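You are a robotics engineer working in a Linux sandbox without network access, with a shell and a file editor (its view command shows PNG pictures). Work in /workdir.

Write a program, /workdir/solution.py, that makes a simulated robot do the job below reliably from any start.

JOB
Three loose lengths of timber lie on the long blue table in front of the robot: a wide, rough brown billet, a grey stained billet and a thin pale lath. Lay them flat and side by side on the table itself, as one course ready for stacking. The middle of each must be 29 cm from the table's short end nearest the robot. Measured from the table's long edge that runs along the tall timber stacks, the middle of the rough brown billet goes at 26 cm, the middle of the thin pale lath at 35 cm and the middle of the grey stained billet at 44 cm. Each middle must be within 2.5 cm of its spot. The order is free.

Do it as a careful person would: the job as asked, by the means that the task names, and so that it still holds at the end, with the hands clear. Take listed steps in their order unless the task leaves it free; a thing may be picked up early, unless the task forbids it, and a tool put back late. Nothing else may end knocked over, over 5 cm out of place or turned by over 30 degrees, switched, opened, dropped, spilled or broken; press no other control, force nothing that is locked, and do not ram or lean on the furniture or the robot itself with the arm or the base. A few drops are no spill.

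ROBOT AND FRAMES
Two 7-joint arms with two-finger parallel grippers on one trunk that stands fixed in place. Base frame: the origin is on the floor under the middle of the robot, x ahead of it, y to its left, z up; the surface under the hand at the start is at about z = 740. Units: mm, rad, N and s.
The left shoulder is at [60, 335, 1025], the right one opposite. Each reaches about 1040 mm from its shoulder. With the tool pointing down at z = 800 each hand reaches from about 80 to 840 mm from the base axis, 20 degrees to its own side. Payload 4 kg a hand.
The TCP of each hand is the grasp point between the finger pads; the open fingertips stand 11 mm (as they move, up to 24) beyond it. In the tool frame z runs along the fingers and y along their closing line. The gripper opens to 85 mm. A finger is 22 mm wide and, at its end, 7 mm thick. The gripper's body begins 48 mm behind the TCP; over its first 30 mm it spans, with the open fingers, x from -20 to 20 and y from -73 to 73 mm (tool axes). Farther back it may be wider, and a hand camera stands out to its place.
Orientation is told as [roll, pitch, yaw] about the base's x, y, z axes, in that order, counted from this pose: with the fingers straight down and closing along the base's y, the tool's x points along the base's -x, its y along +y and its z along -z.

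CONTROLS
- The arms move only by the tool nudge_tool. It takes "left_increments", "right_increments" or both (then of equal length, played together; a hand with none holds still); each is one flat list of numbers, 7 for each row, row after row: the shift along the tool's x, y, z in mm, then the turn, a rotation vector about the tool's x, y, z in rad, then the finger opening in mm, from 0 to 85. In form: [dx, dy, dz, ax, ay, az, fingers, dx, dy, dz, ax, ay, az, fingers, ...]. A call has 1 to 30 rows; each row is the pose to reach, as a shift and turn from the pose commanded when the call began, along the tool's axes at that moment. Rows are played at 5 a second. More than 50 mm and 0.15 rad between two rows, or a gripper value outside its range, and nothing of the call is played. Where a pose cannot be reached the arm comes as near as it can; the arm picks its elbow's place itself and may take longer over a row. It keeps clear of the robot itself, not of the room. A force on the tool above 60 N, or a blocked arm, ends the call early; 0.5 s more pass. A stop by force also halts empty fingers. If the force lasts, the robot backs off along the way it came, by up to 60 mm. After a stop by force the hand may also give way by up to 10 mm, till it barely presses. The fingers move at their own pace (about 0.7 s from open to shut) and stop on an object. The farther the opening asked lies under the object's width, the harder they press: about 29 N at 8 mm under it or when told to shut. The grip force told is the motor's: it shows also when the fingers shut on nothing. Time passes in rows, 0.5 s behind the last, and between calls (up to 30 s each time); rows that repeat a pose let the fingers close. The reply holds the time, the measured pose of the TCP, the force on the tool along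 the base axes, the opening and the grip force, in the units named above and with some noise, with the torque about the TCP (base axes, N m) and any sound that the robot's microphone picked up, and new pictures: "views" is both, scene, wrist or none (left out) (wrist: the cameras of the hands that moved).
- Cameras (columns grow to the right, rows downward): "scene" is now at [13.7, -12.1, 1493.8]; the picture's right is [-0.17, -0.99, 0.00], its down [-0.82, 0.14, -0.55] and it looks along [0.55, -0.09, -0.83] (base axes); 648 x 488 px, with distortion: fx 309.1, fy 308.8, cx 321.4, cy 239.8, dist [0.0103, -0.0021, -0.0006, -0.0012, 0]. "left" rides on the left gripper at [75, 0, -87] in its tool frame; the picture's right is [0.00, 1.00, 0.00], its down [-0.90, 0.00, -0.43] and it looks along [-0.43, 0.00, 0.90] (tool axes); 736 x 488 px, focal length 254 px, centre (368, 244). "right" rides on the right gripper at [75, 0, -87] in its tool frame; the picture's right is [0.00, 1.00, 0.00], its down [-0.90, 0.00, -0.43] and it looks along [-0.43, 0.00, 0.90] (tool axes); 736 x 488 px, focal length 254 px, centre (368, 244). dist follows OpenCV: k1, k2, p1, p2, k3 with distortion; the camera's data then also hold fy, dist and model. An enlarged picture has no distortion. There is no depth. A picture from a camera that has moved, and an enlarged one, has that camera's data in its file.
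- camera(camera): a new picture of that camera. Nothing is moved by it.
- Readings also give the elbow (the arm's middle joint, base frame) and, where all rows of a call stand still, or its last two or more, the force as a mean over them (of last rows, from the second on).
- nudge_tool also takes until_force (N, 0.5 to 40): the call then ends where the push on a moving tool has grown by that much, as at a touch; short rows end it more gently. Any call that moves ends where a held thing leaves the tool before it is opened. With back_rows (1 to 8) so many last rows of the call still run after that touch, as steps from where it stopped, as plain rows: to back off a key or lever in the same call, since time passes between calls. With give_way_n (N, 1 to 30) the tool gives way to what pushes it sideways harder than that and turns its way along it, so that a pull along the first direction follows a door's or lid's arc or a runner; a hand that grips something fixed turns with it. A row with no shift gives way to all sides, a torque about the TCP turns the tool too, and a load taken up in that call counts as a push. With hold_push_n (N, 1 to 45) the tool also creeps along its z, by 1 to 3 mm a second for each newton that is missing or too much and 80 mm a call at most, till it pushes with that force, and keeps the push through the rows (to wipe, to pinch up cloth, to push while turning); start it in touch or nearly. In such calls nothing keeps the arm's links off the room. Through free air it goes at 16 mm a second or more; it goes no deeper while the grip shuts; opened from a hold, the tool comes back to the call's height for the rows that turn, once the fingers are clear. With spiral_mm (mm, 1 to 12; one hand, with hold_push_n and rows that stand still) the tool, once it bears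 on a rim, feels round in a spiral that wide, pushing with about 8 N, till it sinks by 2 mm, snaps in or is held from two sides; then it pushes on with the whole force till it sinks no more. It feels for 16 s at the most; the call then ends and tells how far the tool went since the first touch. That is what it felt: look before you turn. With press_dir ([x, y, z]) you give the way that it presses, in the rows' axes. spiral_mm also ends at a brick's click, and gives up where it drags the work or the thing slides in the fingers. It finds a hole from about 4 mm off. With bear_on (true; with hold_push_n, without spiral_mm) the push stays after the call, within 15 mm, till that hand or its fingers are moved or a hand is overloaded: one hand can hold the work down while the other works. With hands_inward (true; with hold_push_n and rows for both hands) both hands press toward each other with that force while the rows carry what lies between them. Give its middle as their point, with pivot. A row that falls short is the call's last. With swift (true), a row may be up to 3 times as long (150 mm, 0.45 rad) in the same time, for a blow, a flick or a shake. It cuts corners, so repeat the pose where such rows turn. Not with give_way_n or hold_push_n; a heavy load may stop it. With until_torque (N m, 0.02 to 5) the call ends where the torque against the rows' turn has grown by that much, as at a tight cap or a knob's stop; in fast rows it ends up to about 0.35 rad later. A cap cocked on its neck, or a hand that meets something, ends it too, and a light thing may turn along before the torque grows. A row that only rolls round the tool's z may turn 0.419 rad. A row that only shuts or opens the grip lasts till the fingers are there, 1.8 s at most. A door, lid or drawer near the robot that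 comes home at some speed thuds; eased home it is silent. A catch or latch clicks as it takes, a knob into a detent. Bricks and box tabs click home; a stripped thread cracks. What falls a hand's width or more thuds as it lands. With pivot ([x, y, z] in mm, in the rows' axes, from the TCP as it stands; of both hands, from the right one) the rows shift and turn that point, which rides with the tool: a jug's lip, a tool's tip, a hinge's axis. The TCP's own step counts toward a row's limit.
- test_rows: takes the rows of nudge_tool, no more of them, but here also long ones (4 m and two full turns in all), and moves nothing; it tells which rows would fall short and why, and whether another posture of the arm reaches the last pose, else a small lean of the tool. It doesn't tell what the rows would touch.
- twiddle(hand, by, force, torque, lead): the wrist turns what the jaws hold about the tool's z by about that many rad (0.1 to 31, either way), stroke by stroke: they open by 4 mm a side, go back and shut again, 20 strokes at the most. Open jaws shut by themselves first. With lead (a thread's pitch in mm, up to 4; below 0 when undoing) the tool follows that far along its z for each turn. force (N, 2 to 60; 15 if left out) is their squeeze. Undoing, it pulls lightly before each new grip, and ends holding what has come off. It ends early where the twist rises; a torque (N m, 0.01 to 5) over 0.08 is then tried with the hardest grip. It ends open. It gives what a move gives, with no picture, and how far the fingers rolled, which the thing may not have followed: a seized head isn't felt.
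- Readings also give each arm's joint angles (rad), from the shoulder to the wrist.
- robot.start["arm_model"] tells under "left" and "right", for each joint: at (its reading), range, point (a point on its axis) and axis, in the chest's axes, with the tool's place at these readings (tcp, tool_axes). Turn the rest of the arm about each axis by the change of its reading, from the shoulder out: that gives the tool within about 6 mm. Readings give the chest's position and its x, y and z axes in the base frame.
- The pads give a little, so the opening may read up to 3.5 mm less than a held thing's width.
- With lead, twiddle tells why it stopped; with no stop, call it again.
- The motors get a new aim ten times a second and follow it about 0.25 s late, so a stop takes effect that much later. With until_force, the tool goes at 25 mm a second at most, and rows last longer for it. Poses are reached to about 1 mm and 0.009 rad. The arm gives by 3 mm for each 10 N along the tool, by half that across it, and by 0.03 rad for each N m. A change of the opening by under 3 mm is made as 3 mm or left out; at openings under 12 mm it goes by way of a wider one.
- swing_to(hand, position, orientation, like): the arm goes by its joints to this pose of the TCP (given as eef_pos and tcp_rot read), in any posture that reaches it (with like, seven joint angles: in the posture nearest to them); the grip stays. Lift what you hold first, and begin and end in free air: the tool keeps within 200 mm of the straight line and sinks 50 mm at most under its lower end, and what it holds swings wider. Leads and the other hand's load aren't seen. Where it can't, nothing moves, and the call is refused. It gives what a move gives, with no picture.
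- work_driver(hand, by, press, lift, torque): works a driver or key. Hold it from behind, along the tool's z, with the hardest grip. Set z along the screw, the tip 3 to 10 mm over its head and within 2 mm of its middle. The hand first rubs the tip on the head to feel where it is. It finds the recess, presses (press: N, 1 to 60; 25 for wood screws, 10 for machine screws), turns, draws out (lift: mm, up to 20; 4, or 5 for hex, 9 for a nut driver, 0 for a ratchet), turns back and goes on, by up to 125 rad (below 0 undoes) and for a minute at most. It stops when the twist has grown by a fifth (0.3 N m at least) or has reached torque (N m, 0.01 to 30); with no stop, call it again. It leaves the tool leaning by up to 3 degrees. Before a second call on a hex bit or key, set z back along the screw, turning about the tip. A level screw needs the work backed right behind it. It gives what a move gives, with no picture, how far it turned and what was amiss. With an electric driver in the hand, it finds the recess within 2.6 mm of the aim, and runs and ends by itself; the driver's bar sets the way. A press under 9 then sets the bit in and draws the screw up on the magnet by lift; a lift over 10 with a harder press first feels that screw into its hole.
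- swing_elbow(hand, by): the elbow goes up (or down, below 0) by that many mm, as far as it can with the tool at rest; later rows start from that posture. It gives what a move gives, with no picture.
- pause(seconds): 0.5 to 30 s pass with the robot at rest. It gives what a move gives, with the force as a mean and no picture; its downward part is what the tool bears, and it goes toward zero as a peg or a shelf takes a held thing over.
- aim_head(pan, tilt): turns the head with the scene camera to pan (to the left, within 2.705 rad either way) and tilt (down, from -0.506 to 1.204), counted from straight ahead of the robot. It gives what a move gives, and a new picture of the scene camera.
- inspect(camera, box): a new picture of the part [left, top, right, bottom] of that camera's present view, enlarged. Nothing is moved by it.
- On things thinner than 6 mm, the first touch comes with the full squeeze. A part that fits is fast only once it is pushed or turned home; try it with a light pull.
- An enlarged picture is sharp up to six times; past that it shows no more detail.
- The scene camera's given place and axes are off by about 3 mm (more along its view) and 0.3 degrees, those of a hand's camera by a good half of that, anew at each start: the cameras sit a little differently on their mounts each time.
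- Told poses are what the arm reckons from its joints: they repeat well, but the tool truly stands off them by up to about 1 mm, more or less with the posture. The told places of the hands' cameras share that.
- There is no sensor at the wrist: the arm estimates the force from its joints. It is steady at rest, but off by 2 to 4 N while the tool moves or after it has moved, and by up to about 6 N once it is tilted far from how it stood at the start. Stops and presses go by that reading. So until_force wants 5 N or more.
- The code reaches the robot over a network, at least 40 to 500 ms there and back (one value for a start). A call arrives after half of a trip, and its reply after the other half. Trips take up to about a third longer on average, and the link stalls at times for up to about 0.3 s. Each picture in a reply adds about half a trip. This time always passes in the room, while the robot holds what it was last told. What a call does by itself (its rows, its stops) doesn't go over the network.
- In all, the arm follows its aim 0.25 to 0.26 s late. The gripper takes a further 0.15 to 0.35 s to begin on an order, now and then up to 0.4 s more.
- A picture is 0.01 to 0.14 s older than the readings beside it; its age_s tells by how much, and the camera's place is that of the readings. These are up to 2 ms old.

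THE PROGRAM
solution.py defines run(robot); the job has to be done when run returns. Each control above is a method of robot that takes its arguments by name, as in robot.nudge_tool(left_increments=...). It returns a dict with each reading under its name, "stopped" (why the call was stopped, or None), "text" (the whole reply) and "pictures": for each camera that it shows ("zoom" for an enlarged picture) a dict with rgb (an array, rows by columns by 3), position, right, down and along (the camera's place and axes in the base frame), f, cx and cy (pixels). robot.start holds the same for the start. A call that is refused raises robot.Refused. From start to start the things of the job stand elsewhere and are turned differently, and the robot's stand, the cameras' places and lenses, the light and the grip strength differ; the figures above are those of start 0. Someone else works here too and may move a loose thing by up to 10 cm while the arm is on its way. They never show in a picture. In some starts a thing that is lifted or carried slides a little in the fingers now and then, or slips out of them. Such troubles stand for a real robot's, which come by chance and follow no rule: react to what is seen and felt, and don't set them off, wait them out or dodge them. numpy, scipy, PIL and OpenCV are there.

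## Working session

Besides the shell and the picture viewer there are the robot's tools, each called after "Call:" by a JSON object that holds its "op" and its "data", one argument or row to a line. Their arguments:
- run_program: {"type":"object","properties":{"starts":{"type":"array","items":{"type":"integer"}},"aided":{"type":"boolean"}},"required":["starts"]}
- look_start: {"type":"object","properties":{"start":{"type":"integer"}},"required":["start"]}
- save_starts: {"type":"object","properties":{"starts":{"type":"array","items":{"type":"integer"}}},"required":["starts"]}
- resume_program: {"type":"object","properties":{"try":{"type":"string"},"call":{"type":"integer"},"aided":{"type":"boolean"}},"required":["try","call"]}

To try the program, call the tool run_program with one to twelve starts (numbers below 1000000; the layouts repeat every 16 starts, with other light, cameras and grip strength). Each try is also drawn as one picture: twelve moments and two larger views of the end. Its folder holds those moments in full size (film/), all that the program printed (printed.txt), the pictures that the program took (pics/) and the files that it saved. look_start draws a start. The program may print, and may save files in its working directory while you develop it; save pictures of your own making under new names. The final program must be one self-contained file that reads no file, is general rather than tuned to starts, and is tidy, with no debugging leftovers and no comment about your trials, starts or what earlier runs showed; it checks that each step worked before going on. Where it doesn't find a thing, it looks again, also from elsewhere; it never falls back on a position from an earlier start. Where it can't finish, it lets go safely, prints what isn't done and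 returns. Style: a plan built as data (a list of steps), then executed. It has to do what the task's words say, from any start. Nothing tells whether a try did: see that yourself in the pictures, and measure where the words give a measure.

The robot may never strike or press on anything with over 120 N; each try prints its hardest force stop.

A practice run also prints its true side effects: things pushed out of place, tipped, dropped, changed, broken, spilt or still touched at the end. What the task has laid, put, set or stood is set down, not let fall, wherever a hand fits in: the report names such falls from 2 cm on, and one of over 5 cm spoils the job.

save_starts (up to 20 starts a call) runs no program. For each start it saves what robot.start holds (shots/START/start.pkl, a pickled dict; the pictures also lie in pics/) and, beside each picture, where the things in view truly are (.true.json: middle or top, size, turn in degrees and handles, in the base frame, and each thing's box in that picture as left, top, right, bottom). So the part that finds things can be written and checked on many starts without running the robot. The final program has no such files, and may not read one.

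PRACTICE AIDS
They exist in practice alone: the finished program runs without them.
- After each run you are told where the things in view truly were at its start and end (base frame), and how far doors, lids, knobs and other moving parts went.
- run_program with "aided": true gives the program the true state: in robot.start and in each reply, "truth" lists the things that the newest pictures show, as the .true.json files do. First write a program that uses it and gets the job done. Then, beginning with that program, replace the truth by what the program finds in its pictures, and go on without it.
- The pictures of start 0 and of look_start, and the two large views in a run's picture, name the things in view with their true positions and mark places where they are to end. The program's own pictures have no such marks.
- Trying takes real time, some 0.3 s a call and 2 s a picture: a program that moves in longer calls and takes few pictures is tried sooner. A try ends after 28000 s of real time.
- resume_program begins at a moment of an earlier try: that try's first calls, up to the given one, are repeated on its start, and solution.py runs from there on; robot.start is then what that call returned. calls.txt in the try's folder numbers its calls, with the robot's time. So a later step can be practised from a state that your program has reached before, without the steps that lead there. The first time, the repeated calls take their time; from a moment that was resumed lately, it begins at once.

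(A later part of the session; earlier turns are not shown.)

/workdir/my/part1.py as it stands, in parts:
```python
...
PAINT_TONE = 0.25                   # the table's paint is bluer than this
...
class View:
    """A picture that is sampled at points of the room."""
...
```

View /workdir/runs/005_start13/film.png

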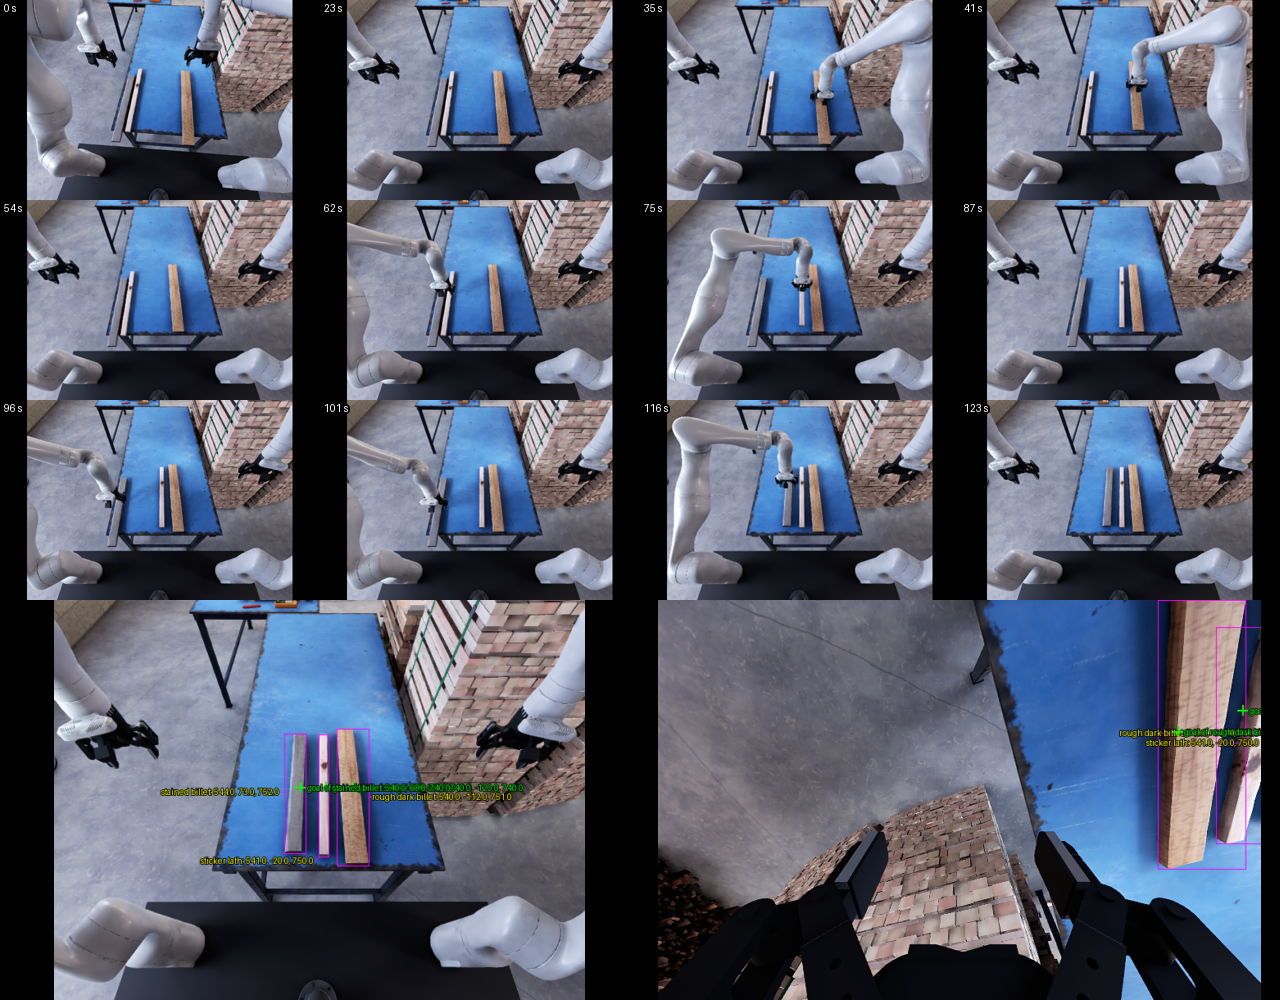

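```bash
cd /workdir && cut -c1-160 runs/005_start13/out.txt | sed -n 1,70p
```

```text
    1 t2.0 survey left [450.4, 454.8, 1000.3] F[-0.2, 1.3, 1.4] o85.3 j7 -2.815
    3 t21.3 survey right [449.8, -455.8, 1000.1] F[1.4, 1.3, -0.2] o85.3 j7 2.946
SURVEY [ 241.98 -372.68   -0.  ] 677 [('brown', [220.0, 226.6, 0.0]), ('stained', [174.0, 626.6, 0.0]), ('pale', [243.0, 574.6, 0.0])]
MOVE rough brown billet [290 260] descend
    5 t27.0 approach right [462.5, -146.0, 939.7] F[0.5, -0.3, 0.8] o85.3 j7 2.407
  found right 0.0 [ 475.38 -145.42    0.  ] target [ 545.44 -112.15   -0.  ] mount -1.4 open None
    6 t29.8 line_up right [474.4, -145.4, 810.5] F[1.3, 0.0, 1.5] o85.3 j7 2.302
  found right 0.0 [ 475.38 -145.92    0.  ] target [ 545.44 -112.15   -0.  ] mount -1.4 open 85.0
    7 t32.0 descend right [475.8, -146.0, 795.7] F[0.5, 0.1, 1.3] o85.3 j7 2.295
    8 t35.0 descend right [476.1, -145.9, 760.0] F[-0.3, -1.7, 2.4] o85.3 j7 2.25
    9 t37.0 grip right [476.3, -145.9, 760.3] F[-0.5, -1.7, 3.5] o65.6 j7 2.25
    10 t39.2 lift right [475.1, -145.7, 795.3] F[1.8, 0.2, -4.9] o65.6 j7 2.279
    11 t41.2 carry right [545.0, -111.6, 795.1] F[-0.8, -0.6, -3.9] o65.6 j7 2.339
    12 t44.3 set_down right [545.9, -111.9, 762.8] F[-1.1, -1.6, 4.4] o65.6 j7 2.346
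    13 t47.0 release right [545.8, -112.1, 762.9] F[-0.3, -0.2, 1.2] o85.3 j7 2.349
    14 t49.0 survey right [545.5, -112.4, 827.4] F[-1.3, 0.4, -0.8] o85.3 j7 2.384
    15 t50.9 survey right [520.4, -123.4, 929.8] F[1.8, 0.6, 0.4] o85.3 j7 2.428
    16 t53.9 survey right [448.8, -455.2, 999.9] F[0.0, -0.5, 0.0] o85.3 j7 2.93
SURVEY [ 242.28 -372.77   -0.  ] 677 [('brown', [295.0, 260.1, 0.6]), ('stained', [174.0, 626.6, 0.0]), ('pale', [243.0, 574.6, 0.0])]
MOVE thin pale lath [290 350] descend
    18 t59.5 approach left [485.8, 201.4, 946.0] F[1.0, 2.2, 2.2] o85.3 j7 2.168
  found left 0.0 [497.25 204.44  -0.  ] target [543.87 -20.28  -0.  ] mount -0.7 open 85.0
    19 t62.2 line_up left [497.7, 204.5, 816.4] F[0.1, 0.7, 2.2] o45.1 j7 2.046
  found left 0.0 [497.25 203.94   0.  ] target [543.87 -20.28  -0.  ] mount -0.7 open 44.5
    20 t64.4 descend left [497.4, 200.4, 801.4] F[-0.6, -0.4, 2.4] o45.1 j7 2.021
    21 t67.4 descend left [497.3, 200.3, 765.5] F[0.5, 0.7, 3.2] o45.1 j7 1.963
    22 t69.4 grip left [497.3, 200.6, 766.0] F[0.1, 0.9, 2.9] o30.0 j7 1.953
    23 t71.7 lift left [496.8, 199.5, 801.7] F[0.5, 0.6, 0.7] o30.0 j7 2.011
    24 t74.7 carry left [543.8, -19.9, 800.1] F[-0.5, 0.5, 0.8] o30.0 j7 1.958
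    25 t77.8 set_down left [543.9, -20.3, 766.0] F[0.1, 1.5, 4.1] o30.0 j7 1.939
    26 t79.8 release left [543.9, -20.3, 766.1] F[-0.1, 1.5, 2.1] o52.4 j7 1.941
    27 t81.9 survey left [544.0, -19.9, 830.1] F[-0.2, 1.8, 2.5] o52.4 j7 1.972
    28 t83.7 survey left [519.4, -2.8, 930.2] F[-0.2, 0.3, 2.8] o52.4 j7 2.0
    29 t87.5 survey left [448.6, 455.2, 1000.2] F[0.5, 0.7, 1.7] o85.3 j7 2.429
SURVEY [ 242.32 -372.72   -0.  ] 677 [('brown', [295.0, 261.1, 0.6]), ('stained', [174.0, 627.1, 0.3]), ('pale', [292.0, 349.7, -0.6])]
MOVE grey stained billet [290 440] descend
    31 t92.8 approach left [416.6, 254.0, 943.5] F[0.2, 2.1, 2.0] o85.3 j7 2.187
  found left 0.0 [430.39 260.13   0.  ] target [546.06  72.81  -0.  ] mount -0.7 open 44.5
    32 t95.6 line_up left [430.5, 260.0, 812.8] F[-1.2, 1.9, 3.0] o72.4 j7 1.997
  found left 0.0 [430.39 260.13   0.  ] target [546.06  72.81  -0.  ] mount -0.7 open 72.0
    33 t97.6 descend left [431.2, 259.8, 799.2] F[0.1, 1.5, 2.2] o72.4 j7 1.965
    34 t100.7 descend left [430.0, 259.6, 763.3] F[0.3, 0.9, 2.0] o72.4 j7 1.888
    35 t103.3 grip left [430.3, 260.3, 763.9] F[-1.1, 1.0, 4.1] o50.0 j7 1.895
    36 t105.4 lift left [430.6, 260.4, 798.5] F[0.0, 0.4, -1.8] o50.0 j7 1.979
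    37 t108.4 carry left [545.9, 72.3, 798.9] F[0.3, 1.2, -2.2] o50.0 j7 1.998
    38 t111.8 set_down left [545.9, 72.8, 763.9] F[0.7, 1.5, 2.8] o50.0 j7 1.969
    39 t113.8 release left [545.8, 72.8, 762.8] F[-0.4, 1.9, 2.7] o72.9 j7 1.977
    40 t115.9 survey left [546.1, 72.9, 830.0] F[-0.5, 2.5, 1.8] o72.9 j7 2.028
    41 t117.9 survey left [520.6, 86.4, 930.3] F[0.2, 0.6, 1.2] o72.9 j7 2.065
    42 t121.3 survey left [449.5, 455.0, 999.5] F[-0.5, 0.6, 1.1] o85.3 j7 2.44
SURVEY [ 242.05 -372.88   -0.  ] 677 [('brown', [295.0, 261.1, 0.6]), ('stained', [299.0, 441.6, -0.3]), ('pale', [292.0, 349.7, -0.6])]
done: the three pieces lie on their spots
```

Call:
{"op": "run_program", "data": {
  "starts": [1001,1002,1003,1004,1006,1007,1008,1009,1010,1011,1012,1014]
}}

```text
start 1001: the program ran to its end; ended at 86 s after 42 calls; force stops 0; side effects: none; picture: runs/006_start1001/film.png
truly, at the start (base frame, mm): rough dark billet middle [485.0, -208.0, 751.0], turned 90.0 degrees; far table top top [420.0, -30.0, 740.0], turned 90.0 degrees; sticker lath middle [547.0, 124.0, 750.0], turned 90.0 degrees; stained billet middle [505.0, 266.0, 752.0], turned 90.0 degrees
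truly, at the end (base frame, mm): rough dark billet middle [534.0, -115.0, 751.0], turned 90.0 degrees; far table top top [420.0, -30.0, 740.0], turned 90.0 degrees; sticker lath middle [535.0, -24.0, 750.0], turned 90.0 degrees; stained billet middle [530.0, 69.0, 752.0], turned 90.0 degrees
done: the three pieces lie on their spots

start 1002: the program ran to its end; ended at 89 s after 42 calls; force stops 0; side effects: none; picture: runs/006_start1002/film.png
truly, at the start (base frame, mm): rough dark billet middle [470.0, -274.0, 751.0], turned 90.0 degrees; far table top top [370.0, -30.0, 740.0], turned 90.0 degrees; sticker lath middle [505.0, 181.0, 750.0], turned 90.0 degrees; stained billet middle [498.0, 279.0, 752.0], turned 90.0 degrees
truly, at the end (base frame, mm): rough dark billet middle [493.0, -113.0, 751.0], turned 89.0 degrees; far table top top [370.0, -30.0, 740.0], turned 90.0 degrees; sticker lath middle [486.0, -21.0, 750.0], turned 89.0 degrees; stained billet middle [484.0, 71.0, 752.0], turned 90.0 degrees
done: the three pieces lie on their spots

start 1003: the program ran to its end; ended at 85 s after 42 calls; force stops 0; side effects: none; picture: runs/006_start1003/film.png
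truly, at the start (base frame, mm): rough dark billet middle [566.0, -209.0, 751.0], turned 90.0 degrees; far table top top [420.0, -30.0, 740.0], turned 90.0 degrees; sticker lath middle [525.0, 164.0, 750.0], turned 90.0 degrees; stained billet middle [482.0, 269.0, 752.0], turned 90.0 degrees
truly, at the end (base frame, mm): rough dark billet middle [532.0, -116.0, 751.0], turned 90.0 degrees; far table top top [420.0, -30.0, 740.0], turned 90.0 degrees; sticker lath middle [537.0, -27.0, 750.0], turned 90.0 degrees; stained billet middle [541.0, 66.0, 752.0], turned 90.0 degrees
done: the three pieces lie on their spots

start 1004: the program ran to its end; ended at 87 s after 42 calls; force stops 0; side effects: none; picture: runs/006_start1004/film.png
truly, at the start (base frame, mm): rough dark billet middle [529.0, -273.0, 751.0], turned 90.0 degrees; far table top top [420.0, 20.0, 740.0], turned 90.0 degrees; sticker lath middle [578.0, 152.0, 750.0], turned 90.0 degrees; stained billet middle [474.0, 315.0, 752.0], turned 90.0 degrees
truly, at the end (base frame, mm): rough dark billet middle [532.0, -65.0, 751.0], turned 90.0 degrees; far table top top [420.0, 20.0, 740.0], turned 90.0 degrees; sticker lath middle [538.0, 28.0, 750.0], turned 90.0 degrees; stained billet middle [539.0, 120.0, 752.0], turned 90.0 degrees
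done: the three pieces lie on their spots

start 1006: the program ran to its end; ended at 91 s after 42 calls; force stops 0; side effects: none; picture: runs/006_start1006/film.png
truly, at the start (base frame, mm): rough dark billet middle [605.0, -214.0, 751.0], turned 90.0 degrees; far table top top [470.0, 20.0, 740.0], turned 90.0 degrees; sticker lath middle [586.0, 235.0, 750.0], turned 90.0 degrees; stained billet middle [485.0, 312.0, 752.0], turned 90.0 degrees
truly, at the end (base frame, mm): rough dark billet middle [585.0, -65.0, 751.0], turned 90.0 degrees; far table top top [470.0, 20.0, 740.0], turned 90.0 degrees; sticker lath middle [587.0, 23.0, 750.0], turned 90.0 degrees; stained billet middle [593.0, 117.0, 752.0], turned 90.0 degrees
done: the three pieces lie on their spots

start 1007: the program ran to its end; ended at 113 s after 56 calls; force stops 0; side effects: none; picture: runs/006_start1007/film.png
truly, at the start (base frame, mm): rough dark billet middle [526.0, -323.0, 751.0], turned 90.0 degrees; far table top top [420.0, -30.0, 740.0], turned 90.0 degrees; sticker lath middle [567.0, 113.0, 750.0], turned 90.0 degrees; stained billet middle [431.0, 267.0, 752.0], turned 90.0 degrees
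truly, at the end (base frame, mm): rough dark billet middle [534.0, -116.0, 751.0], turned 90.0 degrees; far table top top [420.0, -30.0, 740.0], turned 90.0 degrees; sticker lath middle [539.0, -23.0, 750.0], turned 91.0 degrees; stained billet middle [535.0, 68.0, 752.0], turned 91.0 degrees
planning anew: the grey stained billet does not lie as planned
done: the three pieces lie on their spots

start 1008: the program ran to its end; ended at 102 s after 42 calls; force stops 0; side effects: none; picture: runs/006_start1008/film.png
truly, at the start (base frame, mm): rough dark billet middle [566.0, -313.0, 751.0], turned 90.0 degrees; far table top top [420.0, -80.0, 740.0], turned 90.0 degrees; sticker lath middle [559.0, 114.0, 750.0], turned 90.0 degrees; stained billet middle [490.0, 229.0, 752.0], turned 90.0 degrees
truly, at the end (base frame, mm): rough dark billet middle [534.0, -162.0, 751.0], turned 90.0 degrees; far table top top [420.0, -80.0, 740.0], turned 90.0 degrees; sticker lath middle [536.0, -74.0, 750.0], turned 90.0 degrees; stained billet middle [537.0, 17.0, 752.0], turned 89.0 degrees
done: the three pieces lie on their spots

start 1009: the program ran to its end; ended at 221 s after 117 calls; force stops 0; side effects: none; picture: runs/006_start1009/film.png
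truly, at the start (base frame, mm): rough dark billet middle [451.0, -235.0, 751.0], turned 90.0 degrees; far table top top [420.0, 20.0, 740.0], turned 90.0 degrees; sticker lath middle [444.0, 192.0, 750.0], turned 90.0 degrees; stained billet middle [486.0, 328.0, 752.0], turned 90.0 degrees
truly, at the end (base frame, mm): rough dark billet middle [555.0, -269.0, 751.0], turned 103.0 degrees; far table top top [420.0, 20.0, 740.0], turned 90.0 degrees; sticker lath middle [444.0, 192.0, 750.0], turned 90.0 degrees; stained billet middle [486.0, 328.0, 752.0], turned 90.0 degrees
planning anew: the grey stained billet has moved
planning anew: the grey stained billet has moved
planning anew: the grey stained billet has moved
planning anew: the grey stained billet has moved
planning anew: the rough brown billet does not lie as planned
planning anew: the rough brown billet does not lie as planned
planning anew: the grey stained billet has moved
planning anew: the grey stained billet has moved
planning anew: the grey stained billet has moved
planning anew: the grey stained billet has moved
planning anew: the grey stained billet has moved
planning anew: the grey stained billet has moved
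not done: the rough brown billet is not on its spot; the grey stained billet is not on its spot; the thin pale lath is not on its spot

start 1010: the program ran to its end; ended at 109 s after 43 calls; force stops 0; side effects: none; picture: runs/006_start1010/film.png
truly, at the start (base frame, mm): rough dark billet middle [485.0, -147.0, 751.0], turned 90.0 degrees; far table top top [420.0, 20.0, 740.0], turned 90.0 degrees; sticker lath middle [426.0, 174.0, 750.0], turned 90.0 degrees; stained billet middle [528.0, 313.0, 752.0], turned 90.0 degrees
truly, at the end (base frame, mm): rough dark billet middle [533.0, -67.0, 751.0], turned 90.0 degrees; far table top top [420.0, 20.0, 740.0], turned 90.0 degrees; sticker lath middle [534.0, 25.0, 750.0], turned 90.0 degrees; stained billet middle [534.0, 118.0, 752.0], turned 90.0 degrees
done: the three pieces lie on their spots

start 1011: the program ran to its end; ended at 84 s after 42 calls; force stops 0; side effects: none; picture: runs/006_start1011/film.png
truly, at the start (base frame, mm): rough dark billet middle [559.0, -281.0, 751.0], turned 90.0 degrees; far table top top [420.0, 20.0, 740.0], turned 90.0 degrees; sticker lath middle [561.0, 231.0, 750.0], turned 90.0 degrees; stained billet middle [465.0, 320.0, 752.0], turned 90.0 degrees
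truly, at the end (base frame, mm): rough dark billet middle [536.0, -71.0, 751.0], turned 90.0 degrees; far table top top [420.0, 20.0, 740.0], turned 90.0 degrees; sticker lath middle [535.0, 24.0, 750.0], turned 90.0 degrees; stained billet middle [539.0, 119.0, 752.0], turned 90.0 degrees
done: the three pieces lie on their spots

start 1012: the program ran to its end; ended at 90 s after 43 calls; force stops 0; side effects: none; picture: runs/006_start1012/film.png
truly, at the start (base frame, mm): rough dark billet middle [526.0, -335.0, 751.0], turned 90.0 degrees; far table top top [420.0, -80.0, 740.0], turned 90.0 degrees; sticker lath middle [557.0, 44.0, 750.0], turned 90.0 degrees; stained billet middle [574.0, 206.0, 752.0], turned 90.0 degrees
truly, at the end (base frame, mm): rough dark billet middle [533.0, -163.0, 751.0], turned 90.0 degrees; far table top top [420.0, -80.0, 740.0], turned 90.0 degrees; sticker lath middle [538.0, -71.0, 750.0], turned 90.0 degrees; stained billet middle [534.0, 22.0, 752.0], turned 89.0 degrees
done: the three pieces lie on their spots

start 1014: the program ran to its end; ended at 97 s after 42 calls; force stops 0; side effects: none; picture: runs/006_start1014/film.png
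truly, at the start (base frame, mm): rough dark billet middle [603.0, -329.0, 751.0], turned 90.0 degrees; far table top top [470.0, -30.0, 740.0], turned 90.0 degrees; sticker lath middle [532.0, 179.0, 750.0], turned 90.0 degrees; stained billet middle [606.0, 275.0, 752.0], turned 90.0 degrees
truly, at the end (base frame, mm): rough dark billet middle [584.0, -118.0, 751.0], turned 90.0 degrees; far table top top [470.0, -30.0, 740.0], turned 90.0 degrees; sticker lath middle [591.0, -19.0, 750.0], turned 90.0 degrees; stained billet middle [586.0, 74.0, 752.0], turned 90.0 degrees
done: the three pieces lie on their spots
```

View /workdir/runs/006_start1009/film.png

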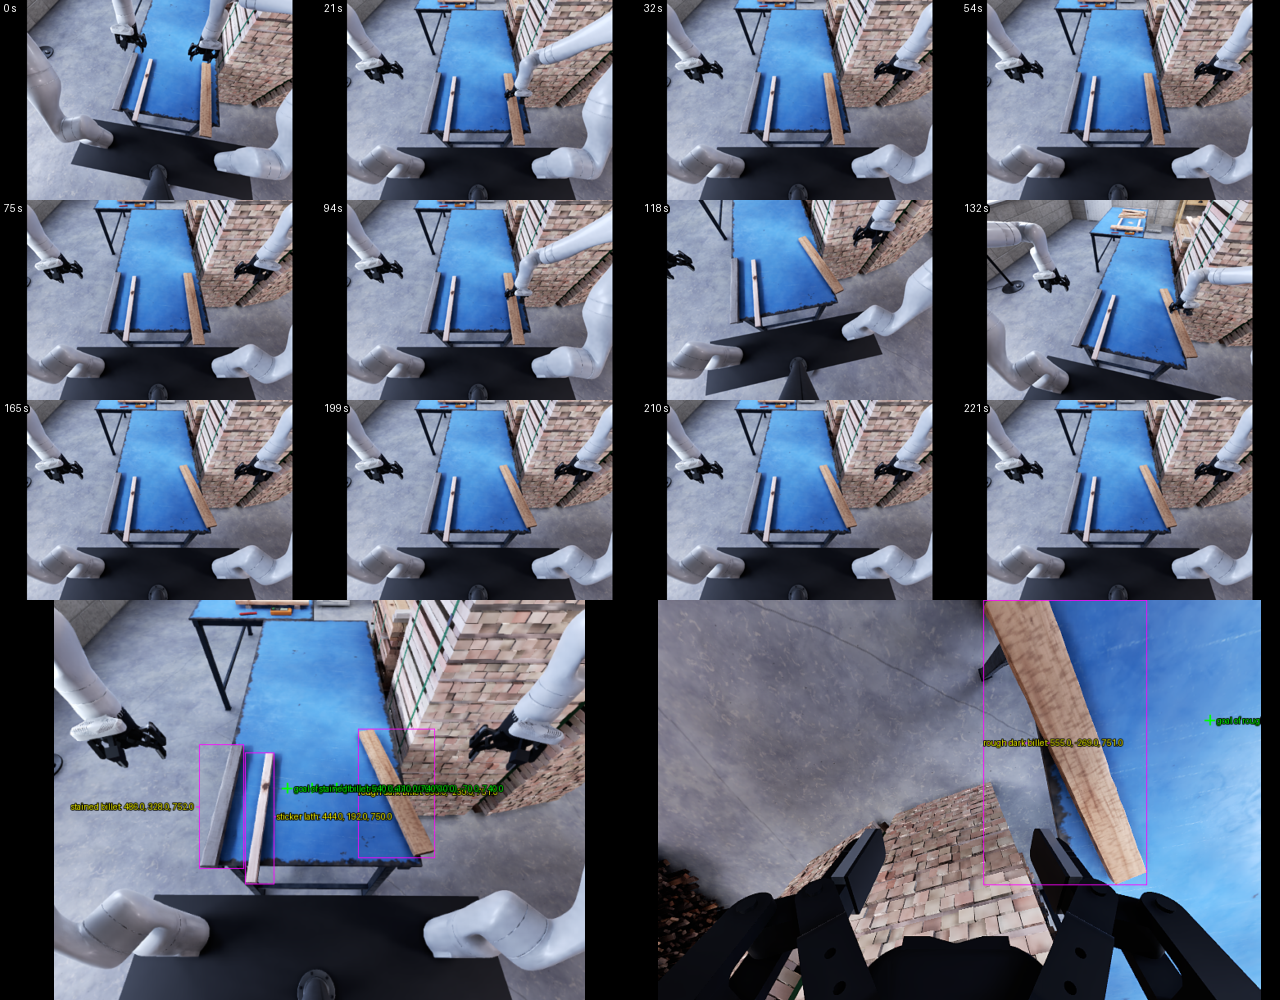

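```bash
cd /workdir && cut -c1-200 runs/006_start1009/out.txt | grep -v ' survey ' | sed -n 1,90p; echo; cut -c1-200 runs/006_start1007/out.txt | grep -v '^    '
```

```text
SURVEY [ 348.23 -587.12    0.24] 891 [('brown', [180.1, 323.1, -14.0]), ('stained', [278.0, 76.5, -0.3]), ('pale', [273.7, 733.9, -13.7])]
MOVE rough brown billet [290 260] descend
    9 t18.6 approach right [445.5, -230.9, 939.2] F[-1.3, -1.0, -1.1] o85.2 j7 2.592
  found right 0.0 [ 451.42 -235.51    0.  ] target [ 573.14 -270.67    0.24] mount 1.2 open None
    10 t20.7 line_up right [449.9, -235.6, 810.5] F[2.0, 1.1, -2.1] o85.2 j7 2.456
planning anew: the grey stained billet has moved
SURVEY [ 348.23 -587.12    0.24] 891 [('brown', [177.7, 321.6, -14.0]), ('stained', [277.0, 76.5, -0.3]), ('pale', [273.7, 733.9, -13.7])]
MOVE rough brown billet [290 260] descend
    20 t39.9 approach right [443.8, -232.6, 940.2] F[-2.7, 3.0, -1.9] o85.2 j7 2.606
  found right 0.0 [ 451.4  -235.98    0.  ] target [ 575.14 -269.17    0.24] mount 1.2 open 85.0
    21 t42.0 line_up right [451.0, -236.1, 810.4] F[0.6, 3.0, -0.7] o85.2 j7 2.44
planning anew: the grey stained billet has moved
SURVEY [ 348.23 -587.12    0.24] 891 [('brown', [177.7, 321.6, -14.0]), ('stained', [276.0, 77.5, 0.0]), ('pale', [274.4, 732.7, -13.9])]
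MOVE rough brown billet [290 260] descend
    31 t61.3 approach right [444.3, -232.4, 941.0] F[-0.7, 2.8, -1.4] o85.2 j7 2.601
  found right 0.0 [ 451.4  -235.98    0.  ] target [ 575.14 -269.17    0.24] mount 1.2 open 85.0
    32 t63.4 line_up right [451.7, -235.9, 810.0] F[-0.6, 2.2, -1.2] o85.2 j7 2.436
planning anew: the grey stained billet has moved
SURVEY [ 348.23 -587.12    0.24] 891 [('brown', [177.7, 321.6, -14.1]), ('stained', [276.0, 77.5, 0.0]), ('pale', [273.8, 734.4, -13.7])]
MOVE rough brown billet [290 260] descend
    42 t81.8 approach right [444.6, -232.5, 939.5] F[-2.1, 3.3, -0.2] o85.2 j7 2.581
  found right 0.0 [ 451.39 -236.48   -0.  ] target [ 575.14 -269.68    0.24] mount 1.2 open 85.0
    43 t83.8 line_up right [451.9, -236.2, 810.8] F[-1.5, 3.3, -1.8] o85.2 j7 2.419
planning anew: the grey stained billet has moved
SURVEY [ 363.82 -602.59    0.26] 906 [('brown', [172.6, 337.4, -15.2]), ('stained', [455.1, 69.5, -3.6]), ('pale', [279.5, 744.1, -15.0])]
MOVE rough brown billet [290 260] descend
    48 t92.4 approach right [444.9, -231.6, 940.6] F[-1.2, 0.7, -2.2] o85.2 j7 2.585
  found right 0.0 [ 451.91 -236.69    0.  ] target [ 585.24 -281.29    0.26] mount 1.2 open 85.0
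    49 t94.5 line_up right [451.5, -238.1, 810.3] F[-0.1, 1.3, 0.3] o85.2 j7 2.424
  found right 0.0 [ 451.91 -236.19    0.  ] target [ 585.24 -281.29    0.26] mount 1.2 open 85.0
    50 t95.6 descend right [452.3, -235.4, 795.3] F[0.5, 2.2, -0.5] o85.2 j7 2.405
    51 t98.2 descend right [451.7, -236.9, 761.1] F[0.2, 3.8, 0.3] o85.2 j7 2.354
    52 t100.1 grip right [451.5, -236.8, 761.4] F[-0.6, 3.7, -1.9] o65.2 j7 2.354
    53 t101.7 lift right [452.1, -236.0, 795.0] F[-1.5, 2.2, -7.7] o65.2 j7 2.4
    54 t103.7 carry right [585.3, -281.5, 794.5] F[-2.0, 1.2, -5.0] o65.2 j7 2.857
    55 t106.2 set_down right [585.6, -281.1, 761.5] F[-0.4, 0.6, -1.4] o65.2 j7 2.843
    56 t107.8 release right [585.4, -281.2, 760.3] F[-0.9, 1.6, -0.6] o85.2 j7 2.843
SURVEY [ 330.83 -593.04    0.24] 896 [('brown', [311.0, 246.8, 1.3]), ('stained', [280.0, 77.0, 0.0]), ('pale', [290.4, 735.4, -13.6])]
planning anew: the rough brown billet does not lie as planned
SURVEY [ 320.17 -585.62    0.23] 892 [('brown', [316.8, 240.5, 1.8]), ('stained', [285.0, 75.9, 0.2]), ('pale', [294.5, 728.8, -13.1])]
MOVE rough brown billet [290 260] descend
    68 t130.2 approach right [574.4, -279.6, 939.9] F[-1.4, 0.5, -2.1] o85.2 j7 2.957
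  found right 0.0 [ 585.03 -282.43    0.26] target [ 554.5  -269.39    0.23] mount 1.2 open 85.0
    69 t132.3 line_up right [585.0, -283.3, 810.6] F[-2.2, 0.5, -0.2] o85.2 j7 2.866
  found right 0.0 [ 585.16 -282.92    0.26] target [ 554.5  -269.39    0.23] mount 1.2 open 85.0
    70 t133.6 descend right [585.6, -282.5, 795.3] F[0.0, 1.1, -0.2] o85.2 j7 2.861
    71 t136.2 descend right [585.1, -283.5, 760.0] F[-2.7, 0.7, -0.8] o85.2 j7 2.827
    72 t138.1 grip right [585.3, -283.7, 760.5] F[-2.5, 0.9, -3.2] o65.6 j7 2.827
    73 t139.7 lift right [585.1, -283.4, 795.2] F[-0.2, 3.2, -6.8] o65.6 j7 2.859
    74 t140.8 carry right [554.0, -268.7, 795.4] F[-0.5, 1.5, -6.0] o65.6 j7 2.761
    75 t143.4 set_down right [555.8, -269.0, 760.4] F[-1.9, 1.4, -1.3] o65.6 j7 2.745
    76 t144.8 release right [554.9, -269.4, 759.4] F[-1.3, 3.0, -0.2] o85.2 j7 2.744
SURVEY [ 354.07 -598.3     0.26] 896 [('brown', [271.1, 271.0, -1.5]), ('stained', [278.0, 77.0, -0.3]), ('pale', [285.6, 738.4, -15.0])]
planning anew: the rough brown billet does not lie as planned
SURVEY [ 350.53 -596.15    0.25] 892 [('brown', [273.1, 268.4, -1.3]), ('stained', [277.0, 77.0, -0.3]), ('pale', [286.5, 736.2, -14.7])]
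MOVE rough brown billet [290 260] descend
    82 t156.4 approach right [548.4, -268.3, 940.1] F[-0.1, 1.3, -0.6] o85.2 j7 2.873
  found right 0.0 [ 556.37 -269.94    0.23] target [ 574.84 -273.85    0.25] mount 1.2 open 85.0
    83 t158.5 line_up right [556.4, -270.4, 809.8] F[-2.4, 2.6, -1.4] o85.2 j7 2.789
planning anew: the grey stained billet has moved
SURVEY [ 350.71 -597.31    0.25] 895 [('brown', [273.1, 269.7, -1.4]), ('stained', [278.0, 76.3, -0.3]), ('pale', [286.5, 737.5, -14.7])]
MOVE rough brown billet [290 260] descend
    88 t167.8 approach right [548.4, -267.3, 940.7] F[-1.6, 1.4, -2.8] o85.2 j7 2.885
  found right 0.0 [ 556.09 -269.8     0.23] target [ 574.88 -274.92    0.25] mount 1.2 open 85.0
    89 t169.9 line_up right [555.9, -270.9, 810.3] F[-0.4, 2.5, -0.9] o85.2 j7 2.78
planning anew: the grey stained billet has moved
SURVEY [ 358.01 -603.26    0.26] 900 [('brown', [270.2, 275.1, -1.8]), ('stained', [277.0, 77.5, -0.1]), ('pale', [288.2, 742.3, -15.3])]
MOVE rough brown billet [290 260] descend
    94 t179.3 approach right [548.1, -267.8, 940.4] F[-0.3, 2.6, -0.6] o85.2 j7 2.875
  found right 0.0 [ 556.44 -270.47    0.23] target [ 579.48 -279.9     0.26] mount 1.2 open 85.0
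    95 t181.4 line_up right [556.5, -270.0, 810.1] F[-0.2, 3.5, -1.0] o85.2 j7 2.779
planning anew: the grey stained billet has moved
SURVEY [ 354.6  -599.96    0.26] 898 [('brown', [271.1, 271.7, -1.6]), ('stained', [278.0, 76.8, -0.3]), ('pale', [287.8, 739.7, -15.0])]
MOVE rough brown billet [290 260] descend
    100 t190.7 approach right [546.7, -268.3, 939.5] F[0.1, 1.2, -1.0] o85.2 j7 2.876
  found right 0.0 [ 555.94 -270.      0.23] target [ 577.2  -276.53    0.26] mount 1.2 open 85.0
    101 t192.8 line_up right [556.2, -269.8, 810.6] F[-1.5, 3.6, -0.7] o85.2 j7 2.763
planning anew: the grey stained billet has moved
SURVEY [ 357.59 -602.85    0.26] 901 [('brown', [271.2, 274.8, -1.8]), ('stained', [278.0, 77.3, -0.3]), ('pale', [287.1, 742.4, -15.0])]
MOVE rough brown billet [290 260] descend
    106 t202.1 approach right [549.0, -267.1, 939.8] F[-1.7, 0.9, -1.1] o85.2 j7 2.873
  found right 0.0 [ 555.44 -270.31    0.23] target [ 577.46 -279.77    0.26] mount 1.2 open 85.0
    107 t204.2 line_up right [555.2, -270.9, 810.4] F[-1.4, 2.6, 0.2] o85.2 j7 2.772
planning anew: the grey stained billet has moved
SURVEY [ 358.18 -603.44    0.26] 901 [('brown', [270.2, 275.1, -1.8]), ('stained', [277.0, 77.5, 0.0]), ('pale', [288.2, 742.8, -15.3])]
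MOVE rough brown billet [290 260] descend
    112 t213.3 approach right [548.6, -267.7, 940.3] F[-0.3, 0.7, -1.8] o85.2 j7 2.862
  found right 0.0 [ 557.53 -270.44    0.23] target [ 580.59 -279.84    0.26] mount 1.2 open 85.0
    113 t215.4 line_up right [557.1, -269.5, 810.9] F[0.0, 2.2, 1.1] o85.2 j7 2.77
planning anew: the grey stained billet has moved

SURVEY [ 251.26 -373.06    0.  ] 681 [('brown', [281.0, 52.5, -0.3]), ('stained', [176.0, 636.0, 0.1]), ('pale', [320.0, 486.0, 0.0])]
MOVE rough brown billet [290 260] descend
  found right 0.0 [ 528.12 -322.86   -0.  ] target [ 536.62 -115.35    0.  ] mount -0.5 open None
  found right 0.0 [ 528.12 -323.36   -0.  ] target [ 536.62 -115.35    0.  ] mount -0.5 open 85.0
SURVEY [ 251.6  -372.47    0.  ] 680 [('brown', [290.0, 257.7, 0.3]), ('stained', [176.0, 635.2, 0.0]), ('pale', [319.0, 485.2, 0.0])]
MOVE thin pale lath [290 350] descend
  found left 0.0 [568.43 111.99  -0.  ] target [539.76 -23.26   0.  ] mount -0.9 open 85.0
  found left 0.0 [568.43 111.99  -0.  ] target [539.76 -23.26   0.  ] mount -0.9 open 52.0
SURVEY [ 251.59 -372.47    0.  ] 680 [('brown', [290.0, 258.2, 0.3]), ('stained', [176.0, 635.2, 0.0]), ('pale', [292.0, 350.1, 0.6])]
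MOVE grey stained billet [290 440] descend
  found left 0.0 [430.02 266.1   -0.  ] target [544.5   71.23   0.  ] mount -0.9 open 52.0
  found left 0.0 [430.02 265.6   -0.01] target [544.5   71.23   0.  ] mount -0.9 open 72.0
SURVEY [ 251.29 -372.65    0.  ] 680 [('brown', [290.0, 258.1, 0.3]), ('stained', [300.0, 444.1, 0.6]), ('pale', [292.0, 350.1, 0.5])]
planning anew: the grey stained billet does not lie as planned
SURVEY [ 251.26 -372.56    0.  ] 680 [('brown', [290.0, 258.1, 0.3]), ('stained', [300.0, 444.1, 0.6]), ('pale', [292.0, 350.1, 0.6])]
MOVE grey stained billet [290 440] descend
  found left 0.0 [545.1   71.29   0.01] target [535.11  67.14   0.  ] mount -0.9 open 72.0
  found left 0.0 [545.1   71.29   0.01] target [535.11  67.14   0.  ] mount -0.9 open 72.0
SURVEY [ 251.26 -372.52    0.  ] 680 [('brown', [290.0, 258.0, 0.3]), ('stained', [289.0, 439.5, 0.6]), ('pale', [292.0, 351.0, 0.6])]
done: the three pieces lie on their spots
```

```bash
cd /workdir/my && cat data.py && cat > t1.py <<'E'
import pickle,sys,numpy as np,cv2
sys.path.insert(0,'/workdir/my')
from part1 import *
L=pickle.load(open('/workdir/runs/006_start1009/log.pkl','rb'))
e=[l for l in L if 'scene' in l['pictures']][0]
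p=e['pictures']['scene']; v=View(p)
rgb=np.array(p['rgb'])
t=np.clip(v.tone*2*255,0,255).astype(np.uint8)
m=rgb.copy(); m[v.tone>PAINT_TONE]=(255,0,0)
out=np.hstack([rgb,cv2.applyColorMap(t,cv2.COLORMAP_JET)[...,::-1],m])
cv2.imwrite('a.png',out[...,::-1])
E
python3 t1.py
```

```text
import pickle,glob,numpy as np
NAMES={'brown':'rough dark billet','lath':'sticker lath','grey':'stained billet'}
def logs(pat='runs/00[34]_*'):
    for d in sorted(glob.glob('/workdir/'+pat)):
        yield d.split('/')[-1], pickle.load(open(d+'/log.pkl','rb'))
def tpose(e,k):
    t=e['truth'][NAMES[k]]; return np.array([t['centre'][0],t['centre'][1],np.radians(t['yaw']%180-90)])
def tcorner(e):
    t=e['truth']['far table top']['top']; return np.array([t[0]-170,t[1]-350])
def proj(p,P):
    d=np.asarray(P,float)-p['position']; z=d@p['along']; x=d@p['right']/z; y=d@p['down']/z
    if p.get('dist') is not None:
        k1,k2,p1,p2,k3=p['dist']; r=x*x+y*y; g=1+r*(k1+r*(k2+r*k3))
        x,y=x*g+2*p1*x*y+p2*(r+2*x*x),y*g+p1*(r+2*y*y)+2*p2*x*y
    return np.stack([p['f']*x+p['cx'],p.get('fy',p['f'])*y+p['cy']],-1)
```

View /workdir/my/a.png

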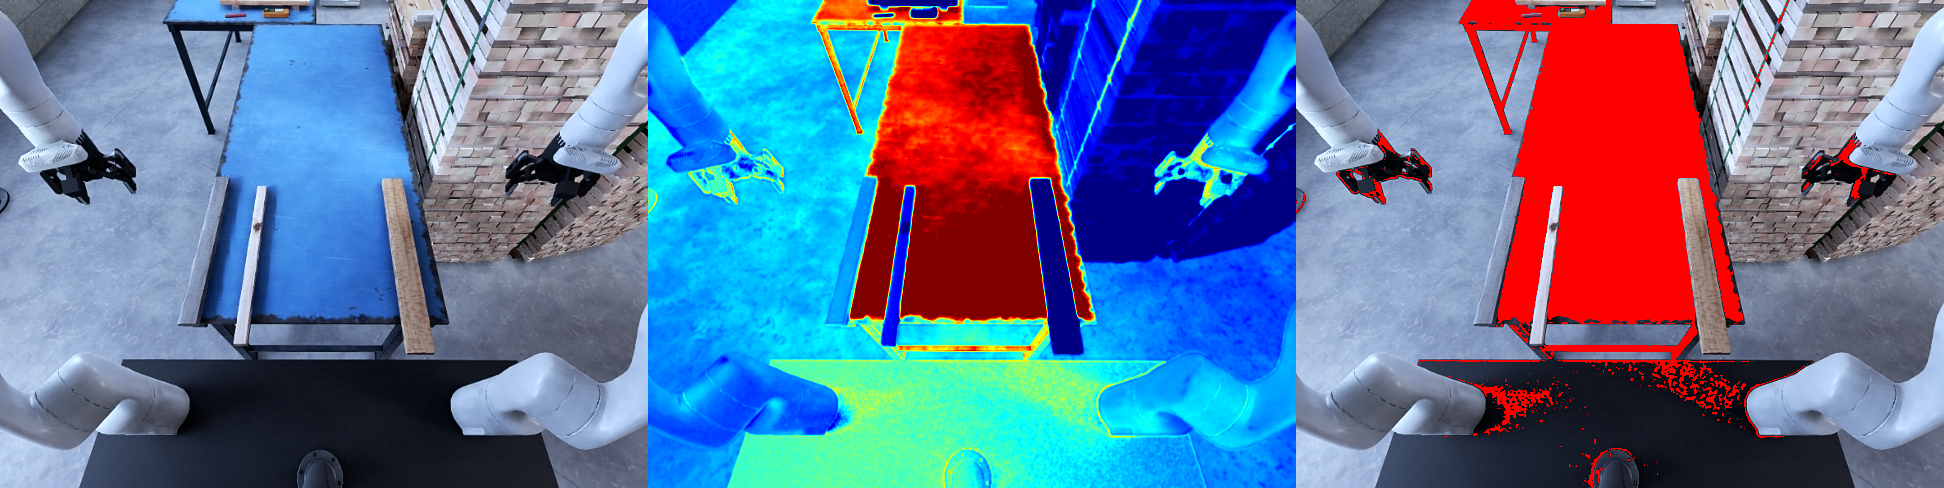

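Call:
{"op": "save_starts", "data": {
  "starts": [2000,2001,2002,2003,2004,2005,2006,2007,2008,2009,2010,2011,2012,2013,2014,2015,2016,2017,2018,2019]
}}

```text
shots/2000: start.pkl, pics/000_scene.true.json, pics/000_right.true.json, pics/000_left.true.json
shots/2001: start.pkl, pics/000_scene.true.json, pics/000_right.true.json, pics/000_left.true.json
shots/2002: start.pkl, pics/000_scene.true.json, pics/000_right.true.json, pics/000_left.true.json
shots/2003: start.pkl, pics/000_scene.true.json, pics/000_right.true.json, pics/000_left.true.json
shots/2004: start.pkl, pics/000_scene.true.json, pics/000_right.true.json, pics/000_left.true.json
shots/2005: start.pkl, pics/000_scene.true.json, pics/000_right.true.json, pics/000_left.true.json
shots/2006: start.pkl, pics/000_scene.true.json, pics/000_right.true.json, pics/000_left.true.json
shots/2007: start.pkl, pics/000_scene.true.json, pics/000_right.true.json, pics/000_left.true.json
shots/2008: start.pkl, pics/000_scene.true.json, pics/000_right.true.json, pics/000_left.true.json
shots/2009: start.pkl, pics/000_scene.true.json, pics/000_right.true.json, pics/000_left.true.json
shots/2010: start.pkl, pics/000_scene.true.json, pics/000_right.true.json, pics/000_left.true.json
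shots/2011: start.pkl, pics/000_scene.true.json, pics/000_right.true.json, pics/000_left.true.json
shots/2012: start.pkl, pics/000_scene.true.json, pics/000_right.true.json, pics/000_left.true.json
shots/2013: start.pkl, pics/000_scene.true.json, pics/000_right.true.json, pics/000_left.true.json
shots/2014: start.pkl, pics/000_scene.true.json, pics/000_right.true.json, pics/000_left.true.json
shots/2015: start.pkl, pics/000_scene.true.json, pics/000_right.true.json, pics/000_left.true.json
shots/2016: start.pkl, pics/000_scene.true.json, pics/000_right.true.json, pics/000_left.true.json
shots/2017: start.pkl, pics/000_scene.true.json, pics/000_right.true.json, pics/000_left.true.json
shots/2018: start.pkl, pics/000_scene.true.json, pics/000_right.true.json, pics/000_left.true.json
shots/2019: start.pkl, pics/000_scene.true.json, pics/000_right.true.json, pics/000_left.true.json
```

Call:
{"op": "save_starts", "data": {
  "starts": [2020,2021,2022,2023,2024,2025,2026,2027,2028,2029,2030,2031,2032,2033,2034,2035,2036,2037,2038,2039]
}}

```text
shots/2020: start.pkl, pics/000_scene.true.json, pics/000_right.true.json, pics/000_left.true.json
shots/2021: start.pkl, pics/000_scene.true.json, pics/000_right.true.json, pics/000_left.true.json
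shots/2022: start.pkl, pics/000_scene.true.json, pics/000_right.true.json, pics/000_left.true.json
shots/2023: start.pkl, pics/000_scene.true.json, pics/000_right.true.json, pics/000_left.true.json
shots/2024: start.pkl, pics/000_scene.true.json, pics/000_right.true.json, pics/000_left.true.json
shots/2025: start.pkl, pics/000_scene.true.json, pics/000_right.true.json, pics/000_left.true.json
shots/2026: start.pkl, pics/000_scene.true.json, pics/000_right.true.json, pics/000_left.true.json
shots/2027: start.pkl, pics/000_scene.true.json, pics/000_right.true.json, pics/000_left.true.json
shots/2028: start.pkl, pics/000_scene.true.json, pics/000_right.true.json, pics/000_left.true.json
shots/2029: start.pkl, pics/000_scene.true.json, pics/000_right.true.json, pics/000_left.true.json
shots/2030: start.pkl, pics/000_scene.true.json, pics/000_right.true.json, pics/000_left.true.json
shots/2031: start.pkl, pics/000_scene.true.json, pics/000_right.true.json, pics/000_left.true.json
shots/2032: start.pkl, pics/000_scene.true.json, pics/000_right.true.json, pics/000_left.true.json
shots/2033: start.pkl, pics/000_scene.true.json, pics/000_right.true.json, pics/000_left.true.json
shots/2034: start.pkl, pics/000_scene.true.json, pics/000_right.true.json, pics/000_left.true.json
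shots/2035: start.pkl, pics/000_scene.true.json, pics/000_right.true.json, pics/000_left.true.json
shots/2036: start.pkl, pics/000_scene.true.json, pics/000_right.true.json, pics/000_left.true.json
shots/2037: start.pkl, pics/000_scene.true.json, pics/000_right.true.json, pics/000_left.true.json
shots/2038: start.pkl, pics/000_scene.true.json, pics/000_right.true.json, pics/000_left.true.json
shots/2039: start.pkl, pics/000_scene.true.json, pics/000_right.true.json, pics/000_left.true.json
```

Call:
{"op": "save_starts", "data": {
  "starts": [2040,2041,2042,2043,2044,2045,2046,2047,2048,2049,2050,2051,2052,2053,2054,2055,2056,2057,2058,2059]
}}

```text
shots/2040: start.pkl, pics/000_scene.true.json, pics/000_right.true.json, pics/000_left.true.json
shots/2041: start.pkl, pics/000_scene.true.json, pics/000_right.true.json, pics/000_left.true.json
shots/2042: start.pkl, pics/000_scene.true.json, pics/000_right.true.json, pics/000_left.true.json
shots/2043: start.pkl, pics/000_scene.true.json, pics/000_right.true.json, pics/000_left.true.json
shots/2044: start.pkl, pics/000_scene.true.json, pics/000_right.true.json, pics/000_left.true.json
shots/2045: start.pkl, pics/000_scene.true.json, pics/000_right.true.json, pics/000_left.true.json
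shots/2046: start.pkl, pics/000_scene.true.json, pics/000_right.true.json, pics/000_left.true.json
shots/2047: start.pkl, pics/000_scene.true.json, pics/000_right.true.json, pics/000_left.true.json
shots/2048: start.pkl, pics/000_scene.true.json, pics/000_right.true.json, pics/000_left.true.json
shots/2049: start.pkl, pics/000_scene.true.json, pics/000_right.true.json, pics/000_left.true.json
shots/2050: start.pkl, pics/000_scene.true.json, pics/000_right.true.json, pics/000_left.true.json
shots/2051: start.pkl, pics/000_scene.true.json, pics/000_right.true.json, pics/000_left.true.json
shots/2052: start.pkl, pics/000_scene.true.json, pics/000_right.true.json, pics/000_left.true.json
shots/2053: start.pkl, pics/000_scene.true.json, pics/000_right.true.json, pics/000_left.true.json
shots/2054: start.pkl, pics/000_scene.true.json, pics/000_right.true.json, pics/000_left.true.json
shots/2055: start.pkl, pics/000_scene.true.json, pics/000_right.true.json, pics/000_left.true.json
shots/2056: start.pkl, pics/000_scene.true.json, pics/000_right.true.json, pics/000_left.true.json
shots/2057: start.pkl, pics/000_scene.true.json, pics/000_right.true.json, pics/000_left.true.json
shots/2058: start.pkl, pics/000_scene.true.json, pics/000_right.true.json, pics/000_left.true.json
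shots/2059: start.pkl, pics/000_scene.true.json, pics/000_right.true.json, pics/000_left.true.json
```

Call:
{"op": "save_starts", "data": {
  "starts": [2060,2061,2062,2063,2064,2065,2066,2067,2068,2069,2070,2071,2072,2073,2074,2075,2076,2077,2078,1009]
}}

```text
shots/2060: start.pkl, pics/000_scene.true.json, pics/000_right.true.json, pics/000_left.true.json
shots/2061: start.pkl, pics/000_scene.true.json, pics/000_right.true.json, pics/000_left.true.json
shots/2062: start.pkl, pics/000_scene.true.json, pics/000_right.true.json, pics/000_left.true.json
shots/2063: start.pkl, pics/000_scene.true.json, pics/000_right.true.json, pics/000_left.true.json
shots/2064: start.pkl, pics/000_scene.true.json, pics/000_right.true.json, pics/000_left.true.json
shots/2065: start.pkl, pics/000_scene.true.json, pics/000_right.true.json, pics/000_left.true.json
shots/2066: start.pkl, pics/000_scene.true.json, pics/000_right.true.json, pics/000_left.true.json
shots/2067: start.pkl, pics/000_scene.true.json, pics/000_right.true.json, pics/000_left.true.json
shots/2068: start.pkl, pics/000_scene.true.json, pics/000_right.true.json, pics/000_left.true.json
shots/2069: start.pkl, pics/000_scene.true.json, pics/000_right.true.json, pics/000_left.true.json
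shots/2070: start.pkl, pics/000_scene.true.json, pics/000_right.true.json, pics/000_left.true.json
shots/2071: start.pkl, pics/000_scene.true.json, pics/000_right.true.json, pics/000_left.true.json
shots/2072: start.pkl, pics/000_scene.true.json, pics/000_right.true.json, pics/000_left.true.json
shots/2073: start.pkl, pics/000_scene.true.json, pics/000_right.true.json, pics/000_left.true.json
shots/2074: start.pkl, pics/000_scene.true.json, pics/000_right.true.json, pics/000_left.true.json
shots/2075: start.pkl, pics/000_scene.true.json, pics/000_right.true.json, pics/000_left.true.json
shots/2076: start.pkl, pics/000_scene.true.json, pics/000_right.true.json, pics/000_left.true.json
shots/2077: start.pkl, pics/000_scene.true.json, pics/000_right.true.json, pics/000_left.true.json
shots/2078: start.pkl, pics/000_scene.true.json, pics/000_right.true.json, pics/000_left.true.json
shots/1009: start.pkl, pics/000_scene.true.json, pics/000_right.true.json, pics/000_left.true.json
```

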